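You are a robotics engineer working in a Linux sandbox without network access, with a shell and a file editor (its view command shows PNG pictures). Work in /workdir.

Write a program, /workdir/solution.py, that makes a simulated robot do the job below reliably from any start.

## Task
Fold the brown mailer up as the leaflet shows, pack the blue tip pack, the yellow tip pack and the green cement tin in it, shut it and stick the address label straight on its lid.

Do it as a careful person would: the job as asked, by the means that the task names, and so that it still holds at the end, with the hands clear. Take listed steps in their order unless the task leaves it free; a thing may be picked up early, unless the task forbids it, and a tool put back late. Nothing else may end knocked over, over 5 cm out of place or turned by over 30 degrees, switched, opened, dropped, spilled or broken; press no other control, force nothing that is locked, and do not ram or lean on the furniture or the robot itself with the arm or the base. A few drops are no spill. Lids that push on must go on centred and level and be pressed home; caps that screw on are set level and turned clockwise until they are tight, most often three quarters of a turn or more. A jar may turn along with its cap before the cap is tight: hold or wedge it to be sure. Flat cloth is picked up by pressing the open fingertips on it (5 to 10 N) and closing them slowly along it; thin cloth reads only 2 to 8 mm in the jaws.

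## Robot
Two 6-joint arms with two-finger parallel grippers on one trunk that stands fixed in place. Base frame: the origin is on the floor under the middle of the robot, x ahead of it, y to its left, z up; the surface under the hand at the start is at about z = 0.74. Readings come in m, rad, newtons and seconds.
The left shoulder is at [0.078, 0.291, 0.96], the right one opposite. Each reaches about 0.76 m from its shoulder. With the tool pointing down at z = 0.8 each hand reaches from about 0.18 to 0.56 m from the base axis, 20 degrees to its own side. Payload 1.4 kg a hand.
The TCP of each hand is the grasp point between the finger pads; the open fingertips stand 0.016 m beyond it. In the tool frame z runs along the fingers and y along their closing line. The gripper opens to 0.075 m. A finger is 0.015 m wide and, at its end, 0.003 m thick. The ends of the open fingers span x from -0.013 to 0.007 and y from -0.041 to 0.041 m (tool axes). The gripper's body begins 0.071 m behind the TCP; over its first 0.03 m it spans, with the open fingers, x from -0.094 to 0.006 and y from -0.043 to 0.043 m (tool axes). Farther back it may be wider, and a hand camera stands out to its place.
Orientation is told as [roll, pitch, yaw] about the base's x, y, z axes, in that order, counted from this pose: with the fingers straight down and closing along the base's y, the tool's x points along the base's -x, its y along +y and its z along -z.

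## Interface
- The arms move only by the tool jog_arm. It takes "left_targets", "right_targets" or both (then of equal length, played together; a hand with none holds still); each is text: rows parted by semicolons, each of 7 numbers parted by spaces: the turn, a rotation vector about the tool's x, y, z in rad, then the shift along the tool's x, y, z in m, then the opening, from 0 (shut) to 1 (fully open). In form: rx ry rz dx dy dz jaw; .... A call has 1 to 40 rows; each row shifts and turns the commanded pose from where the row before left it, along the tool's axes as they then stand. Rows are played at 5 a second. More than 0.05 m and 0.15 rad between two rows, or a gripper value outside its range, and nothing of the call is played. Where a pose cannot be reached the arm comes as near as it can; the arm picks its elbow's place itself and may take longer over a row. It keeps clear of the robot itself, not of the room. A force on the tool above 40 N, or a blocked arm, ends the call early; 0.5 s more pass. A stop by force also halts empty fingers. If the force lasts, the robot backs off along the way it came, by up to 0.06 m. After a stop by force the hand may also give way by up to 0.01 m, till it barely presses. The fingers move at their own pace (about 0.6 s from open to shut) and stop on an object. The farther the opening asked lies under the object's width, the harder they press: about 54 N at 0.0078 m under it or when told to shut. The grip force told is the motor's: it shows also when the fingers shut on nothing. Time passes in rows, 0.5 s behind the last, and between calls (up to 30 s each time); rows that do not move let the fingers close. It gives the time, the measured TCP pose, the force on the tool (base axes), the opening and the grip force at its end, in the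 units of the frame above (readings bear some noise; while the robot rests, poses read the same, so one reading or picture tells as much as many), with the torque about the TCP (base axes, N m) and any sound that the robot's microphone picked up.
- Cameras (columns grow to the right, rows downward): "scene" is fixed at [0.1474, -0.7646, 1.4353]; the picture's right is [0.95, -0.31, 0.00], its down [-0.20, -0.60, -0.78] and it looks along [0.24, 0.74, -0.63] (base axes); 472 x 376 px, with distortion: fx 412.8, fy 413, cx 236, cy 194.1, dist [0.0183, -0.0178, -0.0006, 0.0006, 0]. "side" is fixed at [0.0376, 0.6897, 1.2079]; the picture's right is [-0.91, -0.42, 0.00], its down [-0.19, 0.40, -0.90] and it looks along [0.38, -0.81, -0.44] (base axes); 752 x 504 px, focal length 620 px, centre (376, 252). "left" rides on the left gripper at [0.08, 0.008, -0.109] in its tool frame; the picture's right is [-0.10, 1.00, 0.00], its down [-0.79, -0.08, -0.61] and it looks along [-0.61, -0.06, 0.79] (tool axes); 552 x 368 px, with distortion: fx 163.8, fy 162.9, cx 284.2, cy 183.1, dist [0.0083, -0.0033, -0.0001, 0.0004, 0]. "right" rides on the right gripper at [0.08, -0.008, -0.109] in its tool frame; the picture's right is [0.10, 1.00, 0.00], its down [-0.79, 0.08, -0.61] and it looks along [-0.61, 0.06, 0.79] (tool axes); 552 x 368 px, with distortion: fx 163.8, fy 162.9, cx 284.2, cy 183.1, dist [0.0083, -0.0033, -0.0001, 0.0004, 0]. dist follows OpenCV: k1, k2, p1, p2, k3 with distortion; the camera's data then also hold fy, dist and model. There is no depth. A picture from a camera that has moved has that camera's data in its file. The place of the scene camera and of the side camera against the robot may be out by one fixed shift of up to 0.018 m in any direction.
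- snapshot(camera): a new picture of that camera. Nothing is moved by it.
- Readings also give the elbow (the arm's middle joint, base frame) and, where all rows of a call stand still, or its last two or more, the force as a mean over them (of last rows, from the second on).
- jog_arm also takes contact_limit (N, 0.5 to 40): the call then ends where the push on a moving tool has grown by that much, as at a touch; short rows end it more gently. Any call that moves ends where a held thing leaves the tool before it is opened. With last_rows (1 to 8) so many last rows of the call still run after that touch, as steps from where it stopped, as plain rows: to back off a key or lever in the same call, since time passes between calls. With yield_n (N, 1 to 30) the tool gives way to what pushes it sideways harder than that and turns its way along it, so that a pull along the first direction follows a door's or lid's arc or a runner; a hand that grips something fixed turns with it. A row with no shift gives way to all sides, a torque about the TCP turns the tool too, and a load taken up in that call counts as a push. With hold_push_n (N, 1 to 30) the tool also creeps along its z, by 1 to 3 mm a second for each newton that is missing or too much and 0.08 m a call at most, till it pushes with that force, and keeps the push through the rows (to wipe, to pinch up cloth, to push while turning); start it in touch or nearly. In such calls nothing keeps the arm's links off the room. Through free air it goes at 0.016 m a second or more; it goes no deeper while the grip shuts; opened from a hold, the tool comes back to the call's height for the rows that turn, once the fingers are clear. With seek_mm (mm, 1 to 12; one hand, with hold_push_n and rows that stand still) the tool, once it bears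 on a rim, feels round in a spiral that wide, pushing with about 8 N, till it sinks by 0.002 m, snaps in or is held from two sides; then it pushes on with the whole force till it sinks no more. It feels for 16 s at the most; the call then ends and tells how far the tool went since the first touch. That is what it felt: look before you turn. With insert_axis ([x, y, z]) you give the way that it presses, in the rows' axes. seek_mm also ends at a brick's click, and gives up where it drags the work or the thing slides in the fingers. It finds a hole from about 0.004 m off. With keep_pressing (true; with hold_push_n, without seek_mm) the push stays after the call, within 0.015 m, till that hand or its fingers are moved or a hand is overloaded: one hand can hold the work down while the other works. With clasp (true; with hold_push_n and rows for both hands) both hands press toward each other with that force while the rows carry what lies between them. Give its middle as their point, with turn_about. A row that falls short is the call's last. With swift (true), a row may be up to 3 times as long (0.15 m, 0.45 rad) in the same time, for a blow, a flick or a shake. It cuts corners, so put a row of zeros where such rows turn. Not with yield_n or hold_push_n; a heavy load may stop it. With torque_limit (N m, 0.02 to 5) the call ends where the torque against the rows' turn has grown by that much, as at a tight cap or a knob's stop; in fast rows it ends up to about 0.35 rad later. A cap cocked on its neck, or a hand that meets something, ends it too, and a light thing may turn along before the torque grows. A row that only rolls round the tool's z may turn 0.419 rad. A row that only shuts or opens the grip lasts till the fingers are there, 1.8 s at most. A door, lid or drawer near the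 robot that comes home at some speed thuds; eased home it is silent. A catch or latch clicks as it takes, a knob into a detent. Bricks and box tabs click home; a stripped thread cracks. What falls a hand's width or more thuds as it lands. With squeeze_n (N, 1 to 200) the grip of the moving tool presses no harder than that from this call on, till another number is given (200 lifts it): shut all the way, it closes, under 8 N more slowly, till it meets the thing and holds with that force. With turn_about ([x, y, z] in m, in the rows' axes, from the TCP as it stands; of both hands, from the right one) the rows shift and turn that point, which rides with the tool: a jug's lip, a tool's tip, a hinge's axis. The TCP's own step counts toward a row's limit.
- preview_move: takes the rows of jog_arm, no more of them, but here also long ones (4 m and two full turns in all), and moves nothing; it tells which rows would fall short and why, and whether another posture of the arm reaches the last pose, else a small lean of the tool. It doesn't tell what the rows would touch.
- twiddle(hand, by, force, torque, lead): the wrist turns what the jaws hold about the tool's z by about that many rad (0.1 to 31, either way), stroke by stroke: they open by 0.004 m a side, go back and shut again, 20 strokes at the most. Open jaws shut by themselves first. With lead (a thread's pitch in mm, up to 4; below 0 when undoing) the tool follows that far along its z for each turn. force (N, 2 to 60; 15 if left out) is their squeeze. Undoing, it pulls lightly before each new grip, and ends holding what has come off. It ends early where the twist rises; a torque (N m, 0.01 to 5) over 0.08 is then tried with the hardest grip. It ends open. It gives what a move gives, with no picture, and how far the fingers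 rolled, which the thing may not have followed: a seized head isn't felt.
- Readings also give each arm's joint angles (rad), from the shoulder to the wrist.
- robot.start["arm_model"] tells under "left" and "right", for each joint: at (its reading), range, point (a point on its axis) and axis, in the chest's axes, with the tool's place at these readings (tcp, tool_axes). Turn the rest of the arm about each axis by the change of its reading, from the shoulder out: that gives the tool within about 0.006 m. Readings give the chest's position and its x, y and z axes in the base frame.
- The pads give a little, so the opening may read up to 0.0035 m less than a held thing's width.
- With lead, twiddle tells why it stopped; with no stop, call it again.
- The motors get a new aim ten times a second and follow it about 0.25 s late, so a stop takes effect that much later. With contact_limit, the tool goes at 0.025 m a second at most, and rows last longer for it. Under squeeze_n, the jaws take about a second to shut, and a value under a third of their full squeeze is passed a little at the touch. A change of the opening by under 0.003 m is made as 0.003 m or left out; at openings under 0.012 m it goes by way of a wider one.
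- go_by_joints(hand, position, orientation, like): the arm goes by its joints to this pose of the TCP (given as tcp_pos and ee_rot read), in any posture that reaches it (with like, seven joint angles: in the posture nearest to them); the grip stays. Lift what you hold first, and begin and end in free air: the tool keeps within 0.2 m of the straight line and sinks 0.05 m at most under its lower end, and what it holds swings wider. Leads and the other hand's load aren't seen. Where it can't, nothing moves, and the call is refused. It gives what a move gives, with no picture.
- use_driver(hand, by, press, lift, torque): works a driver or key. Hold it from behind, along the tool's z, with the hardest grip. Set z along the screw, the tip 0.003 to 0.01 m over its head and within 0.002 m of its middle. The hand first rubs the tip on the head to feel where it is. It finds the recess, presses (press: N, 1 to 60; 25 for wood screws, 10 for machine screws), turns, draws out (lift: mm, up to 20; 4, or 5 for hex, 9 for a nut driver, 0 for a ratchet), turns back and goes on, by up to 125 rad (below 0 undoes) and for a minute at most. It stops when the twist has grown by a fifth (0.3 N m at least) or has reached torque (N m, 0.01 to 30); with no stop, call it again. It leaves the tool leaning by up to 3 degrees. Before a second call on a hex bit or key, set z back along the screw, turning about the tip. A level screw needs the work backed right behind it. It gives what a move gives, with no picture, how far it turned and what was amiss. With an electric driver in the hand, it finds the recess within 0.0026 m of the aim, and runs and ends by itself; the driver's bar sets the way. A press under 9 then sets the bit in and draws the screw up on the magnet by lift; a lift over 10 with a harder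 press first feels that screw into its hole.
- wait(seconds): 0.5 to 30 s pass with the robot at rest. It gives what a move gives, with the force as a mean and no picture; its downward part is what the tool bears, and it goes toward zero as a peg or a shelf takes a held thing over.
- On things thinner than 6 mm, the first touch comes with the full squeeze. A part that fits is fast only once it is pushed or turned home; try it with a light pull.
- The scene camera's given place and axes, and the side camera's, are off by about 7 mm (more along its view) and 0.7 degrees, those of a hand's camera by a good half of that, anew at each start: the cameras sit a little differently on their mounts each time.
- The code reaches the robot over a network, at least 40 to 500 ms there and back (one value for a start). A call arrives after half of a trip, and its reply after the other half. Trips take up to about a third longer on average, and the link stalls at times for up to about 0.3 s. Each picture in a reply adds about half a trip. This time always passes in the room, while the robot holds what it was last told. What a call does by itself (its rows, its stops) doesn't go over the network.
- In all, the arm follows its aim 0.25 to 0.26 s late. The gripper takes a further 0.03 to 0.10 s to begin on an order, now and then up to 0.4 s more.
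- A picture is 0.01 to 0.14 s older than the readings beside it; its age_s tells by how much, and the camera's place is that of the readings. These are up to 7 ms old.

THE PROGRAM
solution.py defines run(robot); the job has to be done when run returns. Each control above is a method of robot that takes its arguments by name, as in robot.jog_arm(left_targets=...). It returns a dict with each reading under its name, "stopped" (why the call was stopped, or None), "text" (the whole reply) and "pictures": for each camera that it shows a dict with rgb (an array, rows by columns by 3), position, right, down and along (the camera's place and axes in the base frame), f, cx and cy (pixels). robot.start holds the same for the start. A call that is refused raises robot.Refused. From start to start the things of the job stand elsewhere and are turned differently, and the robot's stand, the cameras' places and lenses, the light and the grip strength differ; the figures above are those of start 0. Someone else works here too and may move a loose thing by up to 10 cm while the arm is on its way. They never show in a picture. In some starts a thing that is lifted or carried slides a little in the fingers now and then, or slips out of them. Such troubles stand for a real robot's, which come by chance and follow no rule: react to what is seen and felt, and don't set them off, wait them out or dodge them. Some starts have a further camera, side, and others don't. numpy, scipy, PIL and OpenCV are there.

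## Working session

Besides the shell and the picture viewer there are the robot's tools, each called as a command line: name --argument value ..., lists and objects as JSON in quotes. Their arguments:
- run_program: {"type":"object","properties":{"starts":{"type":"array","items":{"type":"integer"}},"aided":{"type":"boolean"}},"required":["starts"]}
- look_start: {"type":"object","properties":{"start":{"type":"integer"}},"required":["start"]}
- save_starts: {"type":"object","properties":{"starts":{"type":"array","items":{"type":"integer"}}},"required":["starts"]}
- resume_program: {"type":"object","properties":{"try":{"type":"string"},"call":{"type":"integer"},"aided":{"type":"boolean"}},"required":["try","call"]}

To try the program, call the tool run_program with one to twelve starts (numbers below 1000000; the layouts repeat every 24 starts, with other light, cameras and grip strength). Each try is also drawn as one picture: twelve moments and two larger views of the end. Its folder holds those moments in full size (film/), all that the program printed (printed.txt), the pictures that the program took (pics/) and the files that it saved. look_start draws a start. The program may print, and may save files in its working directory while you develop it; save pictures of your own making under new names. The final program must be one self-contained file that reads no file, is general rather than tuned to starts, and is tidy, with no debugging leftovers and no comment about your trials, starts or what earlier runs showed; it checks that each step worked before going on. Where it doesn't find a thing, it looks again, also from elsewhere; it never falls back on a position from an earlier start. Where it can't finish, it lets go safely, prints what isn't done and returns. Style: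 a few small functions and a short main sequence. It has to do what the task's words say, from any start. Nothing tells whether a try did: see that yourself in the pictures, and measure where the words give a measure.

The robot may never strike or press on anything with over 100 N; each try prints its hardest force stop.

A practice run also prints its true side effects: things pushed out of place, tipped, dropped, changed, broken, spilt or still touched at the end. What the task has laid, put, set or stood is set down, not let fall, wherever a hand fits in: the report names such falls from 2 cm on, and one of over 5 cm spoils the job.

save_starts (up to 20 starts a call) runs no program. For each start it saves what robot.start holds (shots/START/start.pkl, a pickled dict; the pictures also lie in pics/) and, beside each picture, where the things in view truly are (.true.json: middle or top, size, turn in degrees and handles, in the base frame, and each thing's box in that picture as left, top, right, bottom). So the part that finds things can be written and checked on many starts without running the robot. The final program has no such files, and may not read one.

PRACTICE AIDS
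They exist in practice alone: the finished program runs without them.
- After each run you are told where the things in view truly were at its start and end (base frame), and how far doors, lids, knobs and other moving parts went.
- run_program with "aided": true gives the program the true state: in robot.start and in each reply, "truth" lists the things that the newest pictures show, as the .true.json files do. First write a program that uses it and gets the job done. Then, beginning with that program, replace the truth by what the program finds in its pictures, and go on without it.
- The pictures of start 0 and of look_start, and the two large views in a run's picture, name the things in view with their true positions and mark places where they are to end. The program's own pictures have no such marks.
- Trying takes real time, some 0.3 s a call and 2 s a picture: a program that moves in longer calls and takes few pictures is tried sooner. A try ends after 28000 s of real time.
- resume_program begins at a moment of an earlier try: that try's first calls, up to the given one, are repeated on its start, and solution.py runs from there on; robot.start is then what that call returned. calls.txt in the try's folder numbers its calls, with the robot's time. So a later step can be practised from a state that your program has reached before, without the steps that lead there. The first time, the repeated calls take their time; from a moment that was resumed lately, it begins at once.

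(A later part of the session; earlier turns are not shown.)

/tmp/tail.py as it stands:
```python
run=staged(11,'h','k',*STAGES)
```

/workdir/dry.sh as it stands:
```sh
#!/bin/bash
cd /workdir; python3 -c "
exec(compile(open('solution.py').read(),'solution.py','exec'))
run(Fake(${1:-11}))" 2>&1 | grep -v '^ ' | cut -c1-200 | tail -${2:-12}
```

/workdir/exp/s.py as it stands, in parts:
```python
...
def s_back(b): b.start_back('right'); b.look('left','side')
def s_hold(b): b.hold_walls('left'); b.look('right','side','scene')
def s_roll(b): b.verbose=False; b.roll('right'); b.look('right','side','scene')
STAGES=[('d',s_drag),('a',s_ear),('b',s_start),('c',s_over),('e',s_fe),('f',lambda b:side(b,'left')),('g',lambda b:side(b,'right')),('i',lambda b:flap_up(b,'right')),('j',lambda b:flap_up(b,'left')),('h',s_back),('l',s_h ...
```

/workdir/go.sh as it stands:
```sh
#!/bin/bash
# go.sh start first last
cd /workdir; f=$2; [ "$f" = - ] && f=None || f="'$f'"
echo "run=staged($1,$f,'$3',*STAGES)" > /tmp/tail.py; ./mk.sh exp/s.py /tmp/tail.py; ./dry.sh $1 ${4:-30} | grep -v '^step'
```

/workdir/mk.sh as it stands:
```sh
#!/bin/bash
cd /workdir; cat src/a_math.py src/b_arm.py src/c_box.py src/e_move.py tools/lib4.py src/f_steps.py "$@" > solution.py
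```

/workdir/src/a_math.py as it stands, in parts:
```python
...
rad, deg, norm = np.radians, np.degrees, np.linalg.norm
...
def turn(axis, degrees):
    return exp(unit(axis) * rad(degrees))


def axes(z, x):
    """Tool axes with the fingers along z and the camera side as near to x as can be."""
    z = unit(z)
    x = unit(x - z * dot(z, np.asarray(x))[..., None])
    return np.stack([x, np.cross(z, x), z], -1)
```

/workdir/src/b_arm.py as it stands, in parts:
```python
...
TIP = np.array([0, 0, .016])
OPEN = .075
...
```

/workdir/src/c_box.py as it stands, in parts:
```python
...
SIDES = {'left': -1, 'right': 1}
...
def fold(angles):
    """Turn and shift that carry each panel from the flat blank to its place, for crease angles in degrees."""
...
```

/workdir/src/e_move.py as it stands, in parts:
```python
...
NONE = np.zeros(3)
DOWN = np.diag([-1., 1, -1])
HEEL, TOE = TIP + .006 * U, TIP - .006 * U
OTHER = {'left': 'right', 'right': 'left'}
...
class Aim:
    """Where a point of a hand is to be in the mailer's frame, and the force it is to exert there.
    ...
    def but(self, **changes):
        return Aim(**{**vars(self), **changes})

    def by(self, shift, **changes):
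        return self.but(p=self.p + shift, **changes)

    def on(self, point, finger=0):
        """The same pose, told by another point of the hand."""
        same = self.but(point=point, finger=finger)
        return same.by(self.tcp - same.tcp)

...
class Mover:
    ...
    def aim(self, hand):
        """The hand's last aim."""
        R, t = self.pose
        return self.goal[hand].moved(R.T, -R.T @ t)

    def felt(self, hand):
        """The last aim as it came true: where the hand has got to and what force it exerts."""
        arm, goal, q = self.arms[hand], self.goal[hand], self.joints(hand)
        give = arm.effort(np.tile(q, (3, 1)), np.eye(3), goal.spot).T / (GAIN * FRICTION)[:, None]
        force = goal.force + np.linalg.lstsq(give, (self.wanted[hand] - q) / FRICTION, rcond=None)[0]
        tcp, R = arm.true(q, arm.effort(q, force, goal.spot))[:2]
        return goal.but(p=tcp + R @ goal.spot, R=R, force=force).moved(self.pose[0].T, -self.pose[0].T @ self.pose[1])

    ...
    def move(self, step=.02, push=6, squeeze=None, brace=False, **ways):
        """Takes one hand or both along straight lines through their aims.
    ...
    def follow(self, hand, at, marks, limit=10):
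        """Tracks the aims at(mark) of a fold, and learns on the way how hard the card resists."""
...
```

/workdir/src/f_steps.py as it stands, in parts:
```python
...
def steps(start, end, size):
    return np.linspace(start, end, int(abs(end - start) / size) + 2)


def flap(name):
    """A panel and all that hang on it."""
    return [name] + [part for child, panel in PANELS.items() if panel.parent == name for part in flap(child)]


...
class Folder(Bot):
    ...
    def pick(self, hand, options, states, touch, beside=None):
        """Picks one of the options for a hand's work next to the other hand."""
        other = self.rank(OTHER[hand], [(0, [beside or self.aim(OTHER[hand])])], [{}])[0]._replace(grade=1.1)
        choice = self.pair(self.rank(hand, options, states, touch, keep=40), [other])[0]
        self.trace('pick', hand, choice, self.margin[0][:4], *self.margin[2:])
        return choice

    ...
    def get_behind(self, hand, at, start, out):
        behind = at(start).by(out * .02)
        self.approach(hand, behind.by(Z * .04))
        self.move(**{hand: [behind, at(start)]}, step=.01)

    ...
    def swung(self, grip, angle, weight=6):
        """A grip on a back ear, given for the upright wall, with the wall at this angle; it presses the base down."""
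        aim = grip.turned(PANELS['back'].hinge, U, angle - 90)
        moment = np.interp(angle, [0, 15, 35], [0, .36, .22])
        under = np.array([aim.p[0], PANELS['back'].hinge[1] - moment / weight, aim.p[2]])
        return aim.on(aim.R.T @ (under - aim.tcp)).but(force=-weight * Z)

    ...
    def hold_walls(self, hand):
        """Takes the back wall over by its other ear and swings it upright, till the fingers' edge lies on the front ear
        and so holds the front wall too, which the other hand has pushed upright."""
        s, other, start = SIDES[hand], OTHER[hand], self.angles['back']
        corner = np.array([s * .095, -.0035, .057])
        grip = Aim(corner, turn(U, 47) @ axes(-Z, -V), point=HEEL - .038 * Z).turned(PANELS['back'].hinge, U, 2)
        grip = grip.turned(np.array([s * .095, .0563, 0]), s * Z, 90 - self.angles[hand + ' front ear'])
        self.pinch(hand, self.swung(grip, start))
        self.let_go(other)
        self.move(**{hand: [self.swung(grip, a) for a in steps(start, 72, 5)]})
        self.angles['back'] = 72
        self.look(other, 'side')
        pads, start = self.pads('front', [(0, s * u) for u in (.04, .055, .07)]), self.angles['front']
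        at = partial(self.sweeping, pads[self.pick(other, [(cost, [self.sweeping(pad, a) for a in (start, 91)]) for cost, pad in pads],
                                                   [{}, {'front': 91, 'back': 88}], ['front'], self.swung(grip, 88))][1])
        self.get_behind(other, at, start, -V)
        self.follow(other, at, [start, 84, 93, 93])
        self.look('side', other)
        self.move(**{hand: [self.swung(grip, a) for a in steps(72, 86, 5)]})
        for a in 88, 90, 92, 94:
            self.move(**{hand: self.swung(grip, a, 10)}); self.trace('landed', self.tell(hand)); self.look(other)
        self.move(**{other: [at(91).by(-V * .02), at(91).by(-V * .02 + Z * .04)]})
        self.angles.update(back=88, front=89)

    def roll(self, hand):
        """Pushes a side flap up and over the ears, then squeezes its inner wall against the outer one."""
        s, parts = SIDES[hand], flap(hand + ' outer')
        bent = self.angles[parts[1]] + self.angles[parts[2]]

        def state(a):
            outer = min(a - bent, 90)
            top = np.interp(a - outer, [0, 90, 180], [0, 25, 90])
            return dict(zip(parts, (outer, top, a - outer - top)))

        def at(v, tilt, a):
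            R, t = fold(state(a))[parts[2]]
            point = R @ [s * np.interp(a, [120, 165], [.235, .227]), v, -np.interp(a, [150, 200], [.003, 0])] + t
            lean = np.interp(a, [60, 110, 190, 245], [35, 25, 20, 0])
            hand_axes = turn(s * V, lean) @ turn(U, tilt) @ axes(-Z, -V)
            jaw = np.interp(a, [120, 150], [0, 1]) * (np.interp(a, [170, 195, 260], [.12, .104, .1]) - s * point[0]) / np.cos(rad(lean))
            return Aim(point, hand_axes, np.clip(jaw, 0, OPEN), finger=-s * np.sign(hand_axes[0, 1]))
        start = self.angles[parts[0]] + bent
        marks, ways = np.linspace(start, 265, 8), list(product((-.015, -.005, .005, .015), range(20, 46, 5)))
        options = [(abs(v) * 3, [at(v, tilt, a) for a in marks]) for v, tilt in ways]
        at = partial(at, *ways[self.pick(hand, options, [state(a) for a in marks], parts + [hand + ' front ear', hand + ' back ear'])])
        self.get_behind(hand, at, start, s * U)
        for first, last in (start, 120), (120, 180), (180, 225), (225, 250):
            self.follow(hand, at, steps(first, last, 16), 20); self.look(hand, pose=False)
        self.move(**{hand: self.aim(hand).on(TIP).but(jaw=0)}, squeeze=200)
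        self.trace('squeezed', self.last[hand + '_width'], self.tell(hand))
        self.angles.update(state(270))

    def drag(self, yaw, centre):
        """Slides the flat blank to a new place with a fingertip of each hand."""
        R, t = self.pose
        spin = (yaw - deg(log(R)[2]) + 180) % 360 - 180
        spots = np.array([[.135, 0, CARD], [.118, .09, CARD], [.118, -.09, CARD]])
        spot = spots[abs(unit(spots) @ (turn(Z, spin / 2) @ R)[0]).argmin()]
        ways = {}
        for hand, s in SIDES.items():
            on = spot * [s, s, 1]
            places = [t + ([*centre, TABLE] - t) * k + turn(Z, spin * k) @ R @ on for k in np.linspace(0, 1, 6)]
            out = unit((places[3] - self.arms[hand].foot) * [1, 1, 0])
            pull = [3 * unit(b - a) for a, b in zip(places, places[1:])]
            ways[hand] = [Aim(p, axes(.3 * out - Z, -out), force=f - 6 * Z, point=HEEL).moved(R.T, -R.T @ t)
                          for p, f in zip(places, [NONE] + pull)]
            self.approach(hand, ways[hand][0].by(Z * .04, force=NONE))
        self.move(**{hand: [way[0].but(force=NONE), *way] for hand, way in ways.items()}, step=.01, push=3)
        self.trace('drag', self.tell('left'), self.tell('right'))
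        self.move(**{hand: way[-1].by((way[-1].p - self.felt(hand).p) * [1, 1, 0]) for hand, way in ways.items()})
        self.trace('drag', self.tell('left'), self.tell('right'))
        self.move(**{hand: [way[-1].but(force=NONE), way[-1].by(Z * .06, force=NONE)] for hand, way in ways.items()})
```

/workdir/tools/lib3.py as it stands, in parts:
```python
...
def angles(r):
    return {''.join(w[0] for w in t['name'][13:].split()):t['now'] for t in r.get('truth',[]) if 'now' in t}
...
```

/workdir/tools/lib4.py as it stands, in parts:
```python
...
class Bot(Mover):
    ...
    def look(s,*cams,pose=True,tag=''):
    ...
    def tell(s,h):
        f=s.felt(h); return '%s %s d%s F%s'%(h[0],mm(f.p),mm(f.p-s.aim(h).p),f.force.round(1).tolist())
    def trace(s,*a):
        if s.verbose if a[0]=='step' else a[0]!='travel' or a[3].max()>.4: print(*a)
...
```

resume_program --try "runs/069_start11" --call 315 --aided true

```text
start 11: the program ran to its end; ended at 551 s after 21 calls; force stops 0; side effects: parcel front is still touched; picture: runs/070_start11/film.png
truly, at the start (base frame, m): brown mailer middle [0.421, -0.001, 0.741], turned -98.0 degrees; blue tip pack middle [0.369, 0.274, 0.749], turned -116.0 degrees; brown mailer inside top [0.425, -0.001, 0.743], turned -98.0 degrees; yellow tip pack middle [0.551, 0.285, 0.749], turned 166.0 degrees; green cement tin middle [0.632, 0.184, 0.748], turned 66.0 degrees; address label middle [0.54, -0.367, 0.815], turned -99.0 degrees; brown mailer right front ear middle [0.313, -0.107, 0.741], turned to -0.0 degrees (shut 90.0, open 0.0); brown mailer right outer wall middle [0.402, -0.135, 0.741], turned to -0.0 degrees (shut 90.0, open 0.0); brown mailer right wall top middle [0.396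, -0.174, 0.741], turned to 0.0 degrees (shut 90.0, open 0.0); brown mailer right inner wall middle [0.391, -0.213, 0.741], turned to 0.0 degrees (shut 90.0, open 0.0); brown mailer front wall middle [0.329, 0.012, 0.741], turned to -0.0 degrees (shut 90.0, open 0.0); brown mailer right back ear middle [0.495, -0.133, 0.741], turned to 0.0 degrees (shut 90.0, open 0.0); brown mailer back wall middle [0.513, -0.014, 0.741], turned to -0.0 degrees (shut 90.0, open 0.0); brown mailer left front ear middle [0.347, 0.131, 0.741], turned to -0.0 degrees (shut 90.0, open 0.0); brown mailer right lid wing middle [0.587, -0.139, 0.741], turned to 0.0 degrees (shut 90.0, open 0.0); brown mailer left outer wall middle [0.439, 0.133, 0.741], turned to -0.0 degrees (shut 90.0, open 0.0)
truly, at the end (base frame, m): brown mailer middle [0.422, 0.0, 0.751], turned -87.0 degrees; blue tip pack middle [0.362, 0.277, 0.749], turned -122.0 degrees; brown mailer inside top [0.426, 0.001, 0.751], turned -87.0 degrees; yellow tip pack middle [0.551, 0.285, 0.749], turned 166.0 degrees; green cement tin middle [0.632, 0.184, 0.748], turned 66.0 degrees; address label middle [0.54, -0.367, 0.815], turned -99.0 degrees; brown mailer left front ear middle [0.381, 0.099, 0.798], turned to 76.1 degrees (shut 90.0, open 0.0); brown mailer right inner wall middle [0.439, -0.109, 0.823], turned to 72.9 degrees (shut 90.0, open 0.0); brown mailer left outer wall middle [0.419, 0.13, 0.769], turned to 30.1 degrees (shut 90.0, open 0.0); brown mailer left wall top middle [0.421, 0.165, 0.789], turned to 3.4 degrees (shut 90.0, open 0.0); brown mailer right wall top middle [0.439, -0.143, 0.81], turned to 39.5 degrees (shut 90.0, open 0.0); brown mailer right front ear middle [0.391, -0.099, 0.798],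 turned to 82.6 degrees (shut 90.0, open 0.0); brown mailer left inner wall middle [0.424, 0.19, 0.819], turned to 19.4 degrees (shut 90.0, open 0.0); brown mailer right outer wall middle [0.433, -0.121, 0.779], turned to 51.1 degrees (shut 90.0, open 0.0); brown mailer left back ear middle [0.492, 0.102, 0.78], turned to 82.1 degrees (shut 90.0, open 0.0); brown mailer front wall middle [0.361, -0.003, 0.796], turned to 72.3 degrees (shut 90.0, open 0.0)
truly, parts that move: brown mailer right front ear turns from 90 (shut) to 0 (open) degrees: -0 at the start, -0 to 90 on the way, 82.6 at the end; brown mailer right outer wall turns from 90 (shut) to 0 (open) degrees: -0 at the start, -0 to 90.4 on the way, 51.1 at the end; brown mailer right wall top turns from 90 (shut) to 0 (open) degrees: 0 at the start, 0 to 71.6 on the way, 39.5 at the end; brown mailer right inner wall turns from 90 (shut) to 0 (open) degrees: 0 at the start, 0 to 124.3 on the way, 72.9 at the end; brown mailer front wall turns from 90 (shut) to 0 (open) degrees: -0 at the start, -0 to 86.5 on the way, 72.3 at the end; brown mailer right back ear turns from 90 (shut) to 0 (open) degrees: 0 at the start, 0 to 90 on the way, 89.2 at the end; brown mailer back wall turns from 90 (shut) to 0 (open) degrees: -0 at the start, -0 to 88 on the way, 88 at the end; brown mailer left front ear turns from 90 (shut) to 0 (open) degrees: -0 at the start, -0 to 80.4 on the way, 76.1 at the end
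 lfe=75.4 lo=24.3 rt=69.7 ([0.424, 0.001, 0.741], -87.0, 0)
['stopped', 'text', 't', 'left_tcp_pos', 'left_ee_rot', 'left_wrist_force', 'left_ft_torque', 'left_width', 'left_finger_force', 'left_joint angles', 'left_elbow', 'right_tcp_pos', 'right_ee_rot', 'right_wrist_force', 'right_ft_torque', 'right_width', 'right_finger_force', 'right_joint angles', 'right_elbow', 'chest position', 'chest axes', 'taken', 'truth', 'pictures', 'arm_model']
taken
off 0.0253 r [91, 11, 35] d[-2, -1, -3] F[0.9, -1.5, 2.3]  rt=55.9 
up 0.0251 r [94, 11, 96] d[1, -1, -2] F[0.4, -0.6, 1.2]  lo=26.3 rfe=83.8 ri=73.1 ro=51.4 rt=39.6 ([0.424, 0.001, 0.742], -87.0, 0)
on 0.0 r [94, -1, 81] d[1, -1, -1] F[-0.0, -0.3, 0.5]   ([0.424, 0.001, 0.741], -87.0, 0)
press 0.0 r [96, -3, 75] d[3, -3, -4] F[0.0, -0.0, -6.8]  ri=77.7 
press 0.0 r [95, -2, 76] d[2, -2, -3] F[0.2, -0.2, -14.7]   
press 0.0 r [94, -6, 73] d[1, -6, -6] F[0.3, -0.1, -23.1]  rfe=86.2 
off 0.0 r [94, 0, 111] d[1, 0, -1] F[-0.1, -0.1, 0.3]  rfe=83.8 ri=73.1 
  
free 0.0 r [94, 0, 111] d[1, 0, -1] F[-0.1, -0.1, 0.3]  f=72.3 lo=30.1 ([0.422, 0.0, 0.751], -87.0, 9)
  
CK k2 336
```

```bash
cd /workdir
python3 - <<'E'
s=open('src/f_steps.py').read()
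a=s.index('    def roll'); b=s.index('    def drag')
s=s[:a]+'''    def roll(self, hand):
        """Pushes a side flap up and over the ears, squeezes its inner wall against the outer one and presses it home."""
        s, parts = SIDES[hand], flap(hand + ' outer')
        bent = self.angles[parts[1]] + self.angles[parts[2]]

        def state(a):
            outer = min(a - bent, 90)
            top = np.interp(a - outer, [0, 45, 180], [0, 12, 85])
            return dict(zip(parts, (outer, top, a - outer - top)))

        def at(v, tilt, a):
            R, t = fold(state(a))[parts[2]]
            point = R @ [s * .202, v, -np.interp(a, [150, 200], [.003, 0])] + t
            lean = np.interp(a, [60, 100, 190, 245], [48, 28, 20, 0])
            hand_axes = turn(s * V, lean) @ turn(U, tilt) @ axes(-Z, -V)
            jaw = np.interp(a, [120, 150], [0, 1]) * (np.interp(a, [170, 195, 260], [.12, .104, .1]) - s * point[0]) / np.cos(rad(lean))
            return Aim(point, hand_axes, np.clip(jaw, 0, OPEN), R @ U * s * np.interp(a, [120, 160], [0, 2.5]),
                       finger=-s * np.sign(hand_axes[0, 1]))
        start = self.angles[parts[0]] + bent
        marks, ways = np.linspace(start, 265, 8), list(product((-.005, .005, .015), range(25, 41, 5)))
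        options = [(abs(v - .015) * 3, [at(v, tilt, a) for a in marks]) for v, tilt in ways]
        at = partial(at, *ways[self.pick(hand, options, [state(a) for a in marks], parts + [hand + ' front ear', hand + ' back ear'])])
        self.get_behind(hand, at, start, s * U)
        for first, last in (start, 120), (120, 150), (150, 180), (180, 215), (215, 250):
            self.follow(hand, at, steps(first, last, 17), 20); self.look(hand, pose=False)
        self.move(**{hand: self.aim(hand).on(TIP).but(jaw=0, force=NONE)}, squeeze=12)
        self.trace('squeezed', self.last[hand + '_width'], self.tell(hand)); self.look(hand, pose=False)
        grip = at(270).on(PALM)
        home = grip.but(p=[self.felt(hand).p[0], (grip.on(TIP).p - .073 * grip.R[:, 2] + .006 * grip.R[:, 0])[1], .076], jaw=0, force=NONE)
        self.move(**{hand: [self.aim(hand).but(jaw=.014), home.by(Z * .012, jaw=.014)]}, step=.008)
        self.move(**{hand: home.by(Z * .003)}, step=.003, squeeze=5)
        for push in 12, 22, 32:
            self.move(**{hand: home.but(force=-push * Z)}, push=4)
            self.trace('press', self.last[hand + '_width'], self.tell(hand)); self.look(hand, pose=False)
        self.move(**{hand: home.by(Z * .01)})
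        self.angles.update(state(270))

'''+s[b:]
s=s.replace("""        for a in 88, 90, 92, 94:
            self.move(**{hand: self.swung(grip, a, 10)}); self.trace('landed', self.tell(hand)); self.look(other)
""","""        self.move(**{hand: [self.swung(grip, a, 10) for a in (88, 90)]}); self.trace('landed', self.tell(hand))
""")
s=s.replace("s * Z, 90 - self.angles[hand + ' front ear'])","s * Z, (90 - self.angles[hand + ' front ear']) / 2)")
s=s.replace("        self.look(other, 'side')\n","        self.look(other)\n").replace("        self.look('side', other)\n","")
open('src/f_steps.py','w').write(s)
s=open('src/e_move.py').read()
s=s.replace("HEEL, TOE = TIP + .006 * U, TIP - .006 * U","HEEL, TOE, PALM = TIP + .006 * U, TIP - .006 * U, np.array([.006, 0, -.057])")
open('src/e_move.py','w').write(s)
s=open('exp/s.py').read()
s=s.replace("b.roll('right'); b.look('right','side','scene')","b.roll('right'); b.look('right'); b.move(right=b.aim('right').but(jaw=.03)); b.look('right','side')")
s=s.replace("b.hold_walls('left'); b.look('right','side','scene')","b.hold_walls('left'); b.look('right','side')")
open('exp/s.py','w').write(s)
E
./go.sh 11 h k 40
```

```text
pinch 0.075 l [-97, 57, 45] d[0, 0, 0] F[0.0, 0.0, 0.0]
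pick right 38 [0.793 0.081 0.104 0.014] 0.061 0.054
landed l [-99, 34, 55] d[0, 0, 0] F[0.0, 0.0, -10.0]
CK l 258
pick right 0 [0.691 0.075 0.09  0.009] 0.074 0.079
squeezed 0.075 r [91, -5, 54] d[0, 0, 0] F[0.0, 0.0, 0.0]
press 0.075 r [91, -41, 76] d[0, 0, 0] F[0.0, 0.0, -12.0]
press 0.075 r [91, -41, 76] d[0, 0, 0] F[0.0, 0.0, -22.0]
press 0.075 r [91, -41, 76] d[0, 0, 0] F[0.0, 0.0, -32.0]
CK k 282
```

```bash
cd /workdir && cat go.sh mk.sh && wc -l src/*.py tools/lib4.py exp/s.py
```

```text
#!/bin/bash
# go.sh start first last
cd /workdir; f=$2; [ "$f" = - ] && f=None || f="'$f'"
echo "run=staged($1,$f,'$3',*STAGES)" > /tmp/tail.py; ./mk.sh exp/s.py /tmp/tail.py; ./dry.sh $1 ${4:-30} | grep -v '^step'
#!/bin/bash
cd /workdir; cat src/a_math.py src/b_arm.py src/c_box.py src/e_move.py tools/lib4.py src/f_steps.py "$@" > solution.py
   44 src/a_math.py
  137 src/b_arm.py
   73 src/c_box.py
  232 src/e_move.py
  325 src/f_steps.py
   79 tools/lib4.py
   24 exp/s.py
  914 total
```

```bash
cd /workdir && cat src/a_math.py src/b_arm.py src/c_box.py
```

```text
from collections import namedtuple
from functools import partial
from itertools import product

import cv2
import numpy as np
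from scipy.ndimage import map_coordinates
from scipy.spatial.transform import Rotation

U, V, Z = np.eye(3)
HANDS = ('left', 'right')
rad, deg, norm = np.radians, np.degrees, np.linalg.norm


def unit(v):
    v = np.asarray(v, float)
    return v / np.maximum(np.linalg.norm(v, axis=-1, keepdims=True), 1e-12)


def dot(a, b):
    return (a * b).sum(-1)


def apply(R, v):
    return np.einsum('...ij,...j->...i', R, v)


def exp(v):
    return Rotation.from_rotvec(v).as_matrix()


def log(R):
    return Rotation.from_matrix(R).as_rotvec()


def turn(axis, degrees):
    return exp(unit(axis) * rad(degrees))


def axes(z, x):
    """Tool axes with the fingers along z and the camera side as near to x as can be."""
    z = unit(z)
    x = unit(x - z * dot(z, np.asarray(x))[..., None])
    return np.stack([x, np.cross(z, x), z], -1)


# ---------------------------------------------------------------- the arms

JOINTS = [0, 1, 3, 4, 5, 6]
GAIN = np.array([80, 80, 80, 10, 10, 10.])
LAG = np.array([.148, .148, .148, .162, .162, .162])
FRICTION = np.array([2.5, 4.5, 4, 3, 2.5, 4]) * 1e-3
SAG = rad([.05, .05, .02, .29, .6, 0])
SHOULDER, UPPER, FORE, CRANK, DROP = .02, .264, .2523, .2404, .074
WRIST = np.array([-.044, 0, -.1663])
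TIP = np.array([0, 0, .016])
OPEN = .075


def balls_along(a, b, r, n):
    return [(*p, r) for p in np.linspace(a, b, n)]


def hand_balls():
    """Spheres that fill the shut hand, in tool axes, and the way each one goes as the jaws open."""
    finger = [(-.003, .0015, .013, .003), (.003, .0015, .013, .003), (.002, .002, .005, .004), (-.008, .002, .005, .004)]
    finger += balls_along((.001, .003, -.005), (-.018, .003, -.005), .005, 3)
    finger += balls_along((-.001, .005, -.018), (-.029, .005, -.018), .007, 3)
    finger += balls_along((-.005, .009, -.036), (-.048, .009, -.038), .011, 4)
    finger += balls_along((-.009, .015, -.058), (-.08, .015, -.058), .015, 4)
    body = [b for y in (-.03, 0, .03) for b in balls_along((-.012, y, -.078), (-.076, y, -.078), .018, 3)]
    body += balls_along((-.044, 0, -.105), (-.044, 0, -.166), .031, 3)
    body += balls_along((0, 0, -.125), (.055, 0, -.125), .01, 4) + [(.085, 0, -.117, .02)]
    balls = np.vstack([finger, np.array(finger) * [1, -1, 1, 1], body])
    return balls, np.repeat([.5, -.5, 0], [len(finger), len(finger), len(body)])


HAND, SPREAD = hand_balls()


class Arm:
    """Closed-form kinematics. error holds six joint offsets, then the mount's shift and turn."""

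    def __init__(self, model, chest, error):
        self.side = np.sign(model['point'][0][1])
        self.foot = np.array([*model['point'][0][:2], model['point'][1][2]]) + chest
        self.low, self.high = np.array(model['range'])[JOINTS].T
        self.error = error

    def chain(self, q):
        """TCP, tool axes, joint points and joint axes of the nominal arm."""
        q = np.moveaxis(np.asarray(q), -1, 0)[..., None]
        out = U * np.cos(q[0]) - V * self.side * np.sin(q[0])
        across = np.cross(Z, out)
        way = lambda angle: out * np.sin(angle) + Z * np.cos(angle)
        pitch = q[1] + q[2] + q[3]
        shoulder = self.foot + SHOULDER * out
        elbow = shoulder + UPPER * way(q[1])
        knuckle = elbow + FORE * way(q[1] + q[2] - CRANK)
        wrist = knuckle + DROP * way(pitch)
        swing = way(pitch - np.pi / 2)
        z = way(pitch) * np.sin(q[4]) - across * self.side * np.cos(q[4])
        x = -swing * np.cos(q[5]) + np.cross(z, swing) * self.side * np.sin(q[5])
        R = np.stack([x, np.cross(z, x), z], -1)
        points = np.stack([self.foot + 0 * out, shoulder, elbow, knuckle, wrist, wrist], -2)
        spins = np.stack([0 * out - Z * self.side, across, across, across, swing * self.side, -z * self.side], -2)
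        return wrist - R @ WRIST, R, points, spins

    def joints(self, tcp, R):
        """Nominal joint angles for a pose; out of reach, the elbow's angle is below its range."""
        wrist = tcp + R @ WRIST - self.foot
        out = unit(wrist * [1, 1, 0])
        z = R[..., 2]
        pitch = np.arctan2(-dot(z, out), -z[..., 2]) + np.pi
        r = dot(wrist, out) - SHOULDER - DROP * np.sin(pitch)
        h = wrist[..., 2] - DROP * np.cos(pitch)
        c = (r * r + h * h - UPPER ** 2 - FORE ** 2) / (2 * UPPER * FORE)
        bend = np.arccos(np.clip(c, -1, 1))
        q1 = np.arctan2(r, h) - np.arctan2(FORE * np.sin(bend), UPPER + FORE * np.cos(bend))
        swing = -out * np.cos(pitch)[..., None] + Z * np.sin(pitch)[..., None]
        return np.stack([-self.side * np.arctan2(out[..., 1], out[..., 0]), q1,
                         bend + CRANK - 10 * np.maximum(c - 1, 0), pitch - q1 - bend - CRANK,
                         np.arccos(np.clip(-self.side * dot(z, np.cross(Z, out)), -1, 1)),
                         np.arctan2(self.side * dot(R[..., 0], np.cross(z, swing)), -dot(R[..., 0], swing))], -1)

    def slack(self, q):
        """How far the joints are from their ends and from a stretched elbow."""
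        return np.minimum(np.minimum(q - self.low, self.high - q).min(-1), q[..., 2] - CRANK - .15)

    def effort(self, q, force, point=TIP):
        """Joint torques that put a force on the work at a point of the tool."""
        tcp, R, points, spins = self.chain(q)
        return dot(np.cross(spins, (tcp + apply(R, point))[..., None, :] - points), np.asarray(force)[..., None, :])

    def sag(self, q, effort=0):
        """How far the links stand from their readings, by offsets and under load."""
        tcp, R, points, spins = self.chain(q)
        middles = np.stack([points[..., 1:3, :].mean(-2), points[..., 2:4, :].mean(-2), points[..., 4, :],
                            tcp + R @ [-.03, 0, -.09]], -2)
        borne = np.array([[12, 10, 8, 8], [12, 10, 8, 8], [0, 10, 8, 8], [0, 0, 8, 8], [0, 0, 0, 8], [0, 0, 0, 8]])
        load = dot(np.cross(borne @ middles - borne.sum(1)[:, None] * points, -Z), spins) - effort
        return self.error[:6] + SAG * load + np.tanh(load / .1) * [0, 0, 0, .0024, 0, 0]

    def true(self, q, effort=0):
        """The chain as it truly stands at these readings."""
        tcp, R, points, spins = self.chain(q + self.sag(q, effort))
        B = exp(self.error[9:12])
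        place = lambda p: (p - self.foot) @ B.T + self.foot + self.error[6:9]
        return place(tcp), B @ R, place(points), spins @ B.T

    def readings(self, tcp, R, force=np.zeros(3), point=TIP):
        """Readings at which the tool truly has this pose, and the torques for the force."""
        B = exp(self.error[9:12])
        q = self.joints((tcp - self.foot - self.error[6:9]) @ B + self.foot, B.T @ R)
        effort = self.effort(q, force, point)
        return q - self.sag(q, effort), effort

    def balls(self, q, jaw):
        """Spheres that fill hand and arm: centres and radii."""
        tcp, R, points, spins = self.true(q)
        hand = HAND[:, :3] + SPREAD[:, None] * V * np.asarray(jaw)[..., None, None]
        shoulder, elbow, knuckle, wrist = (points[..., k, :] for k in (1, 2, 3, 4))
        swing, down = spins[..., 4, :] * self.side, unit(wrist - knuckle)
        crook = elbow + np.cross(unit(knuckle - elbow), .045 * spins[..., 2, :]) - .018 * self.side * spins[..., 2, :]
        arm = [wrist - .072 * swing, wrist - .035 * swing, wrist + .035 * swing, wrist + .07 * swing + .022 * down,
               wrist + .07 * swing - .015 * down, knuckle + .015 * down]
        arm += [crook + (knuckle - crook) * k for k in np.linspace(.12, .84, 6)]
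        arm += [shoulder + (elbow - shoulder) * k for k in np.linspace(.25, 1, 4)]
        centres = np.concatenate([tcp[..., None, :] + hand @ np.swapaxes(R, -1, -2), np.stack(arm, -2)], -2)
        return centres, np.r_[HAND[:, 3], .032, .032, .032, .028, .028, .05, .068, .066, .056, .049, .046, .042, [.045] * 4]


def bearable(effort):
    """The share of these joint torques that can be asked for before an arm counts as blocked."""
    return 1 / np.maximum(abs(effort / GAIN / LAG).max(-1), 1)


def gap_between(a, b):
    """Least distance between two sets of spheres."""
    d = dot(a[0], a[0])[..., :, None] + dot(b[0], b[0])[..., None, :] - 2 * a[0] @ np.swapaxes(b[0], -1, -2)
    return (np.sqrt(np.maximum(d, 0)) - a[1][:, None] - b[1]).min((-1, -2))
# ---------------------------------------------------------------- the mailer

TABLE, CARD = .74, .003
SIDES = {'left': -1, 'right': 1}


def mirrored(half):
    return half + [(-u, v) for u, v in half[::-1]]


def blank():
    """Every panel of the flat blank: parent, a point of its crease, the way it points, and its outline."""
    ear = [(.095, .062), (.1478, .062), (.1478, .1118), (.1238, .1254), (.095, .1278)]
    wing = [(.087, .1305), (.095, .1305), (.1211, .145), (.137, .1598), (.1515, .1786), (.1515, .2104), (.087, .2333)]
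    panels = {
        'base': (None, (0, .0563), -V, mirrored([(.0982, -.0563), (.0982, .0563)])),
        'front': ('base', (0, -.0563), -V, mirrored([(.095, -.1278), (.095, -.0563)])),
        'back': (None, (0, .0563), V, mirrored([(.095, .0563), (.095, .1298)])),
        'lid': ('back', (0, .1298), V, mirrored([(.087, .1298), (.087, .2388)])),
        'tuck': ('lid', (0, .2388), V, mirrored([(.083, .2388), (.0828, .2885), (.0784, .2978), (.0684, .3065)]))}
    for side, s in SIDES.items():
        for name, parent, hinge, outline in [
                ('front ear', 'front', (.095, -.095), [(u, -v) for u, v in ear[::-1]]),
                ('back ear', 'back', (.095, .095), ear), ('wing', 'lid', (.087, .185), wing),
                ('outer', 'base', (.0982, 0), [(.0982, -.0582), (.1712, -.0582), (.1712, .0582), (.0982, .0582)]),
                ('top', side + ' outer', (.1712, 0), [(.1712, -.056), (.178, -.0541), (.178, .0541), (.1712, .056)]),
                ('inner', side + ' top', (.178, 0), [(.178, -.0541), (.25, -.051), (.25, .051), (.178, .0541)])]:
            panels[f'{side} {name}'] = (parent, (s * hinge[0], hinge[1]), s * U, [(s * u, v) for u, v in outline[::s]])
    return {name: Panel(*spec) for name, spec in panels.items()}


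class Panel:
    def __init__(self, parent, hinge, way, outline):
        self.parent, self.way, self.axis = parent, way, np.cross(way, Z)
        self.hinge = np.array([*hinge, CARD / 2])
        self.outline = np.c_[outline, np.full(len(outline), CARD / 2)]
        self.normals = unit(np.cross(np.roll(self.outline, -1, 0) - self.outline, Z))
        self.length = dot(self.outline - self.hinge, way).max()

    def reach(self):
        """From the crease straight on to the edge of the blank."""
        return self.length + sum(p.reach() for p in PANELS.values() if PANELS.get(p.parent) is self and p.way @ self.way > .9)


PANELS = blank()


def fold(angles):
    """Turn and shift that carry each panel from the flat blank to its place, for crease angles in degrees."""
    frames = {}
    for name, panel in PANELS.items():
        R, t = frames.get(panel.parent, (np.eye(3), np.zeros(3)))
        T = turn(panel.axis, angles.get(name, 0))
        frames[name] = R @ T, t + R @ (panel.hinge - T @ panel.hinge)
    return frames


def crease(name, angles, angle=None):
    """A point and the axis of a panel's crease, the way the panel points, and its inner face's normal."""
    panel = PANELS[name]
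    R, t = fold(angles if angle is None else {**angles, name: angle})[name]
    return R @ panel.hinge + t, R @ panel.axis, R @ panel.way, R @ Z


def card_gaps(centres, radii, angles):
    """Distance of spheres, given in the mailer's frame, from each panel that stands off the table."""
    gaps = {}
    for name, (R, t) in fold(angles).items():
        panel, p = PANELS[name], (centres - t) @ R
        if (panel.outline @ R[2] + t[2]).max() > 3 * CARD:
            beside = np.maximum((p @ panel.normals.T - dot(panel.outline, panel.normals)).max(-1), 0)
            gaps[name] = np.hypot(beside, p[..., 2] - CARD / 2) - radii - CARD / 2
    return gaps
```

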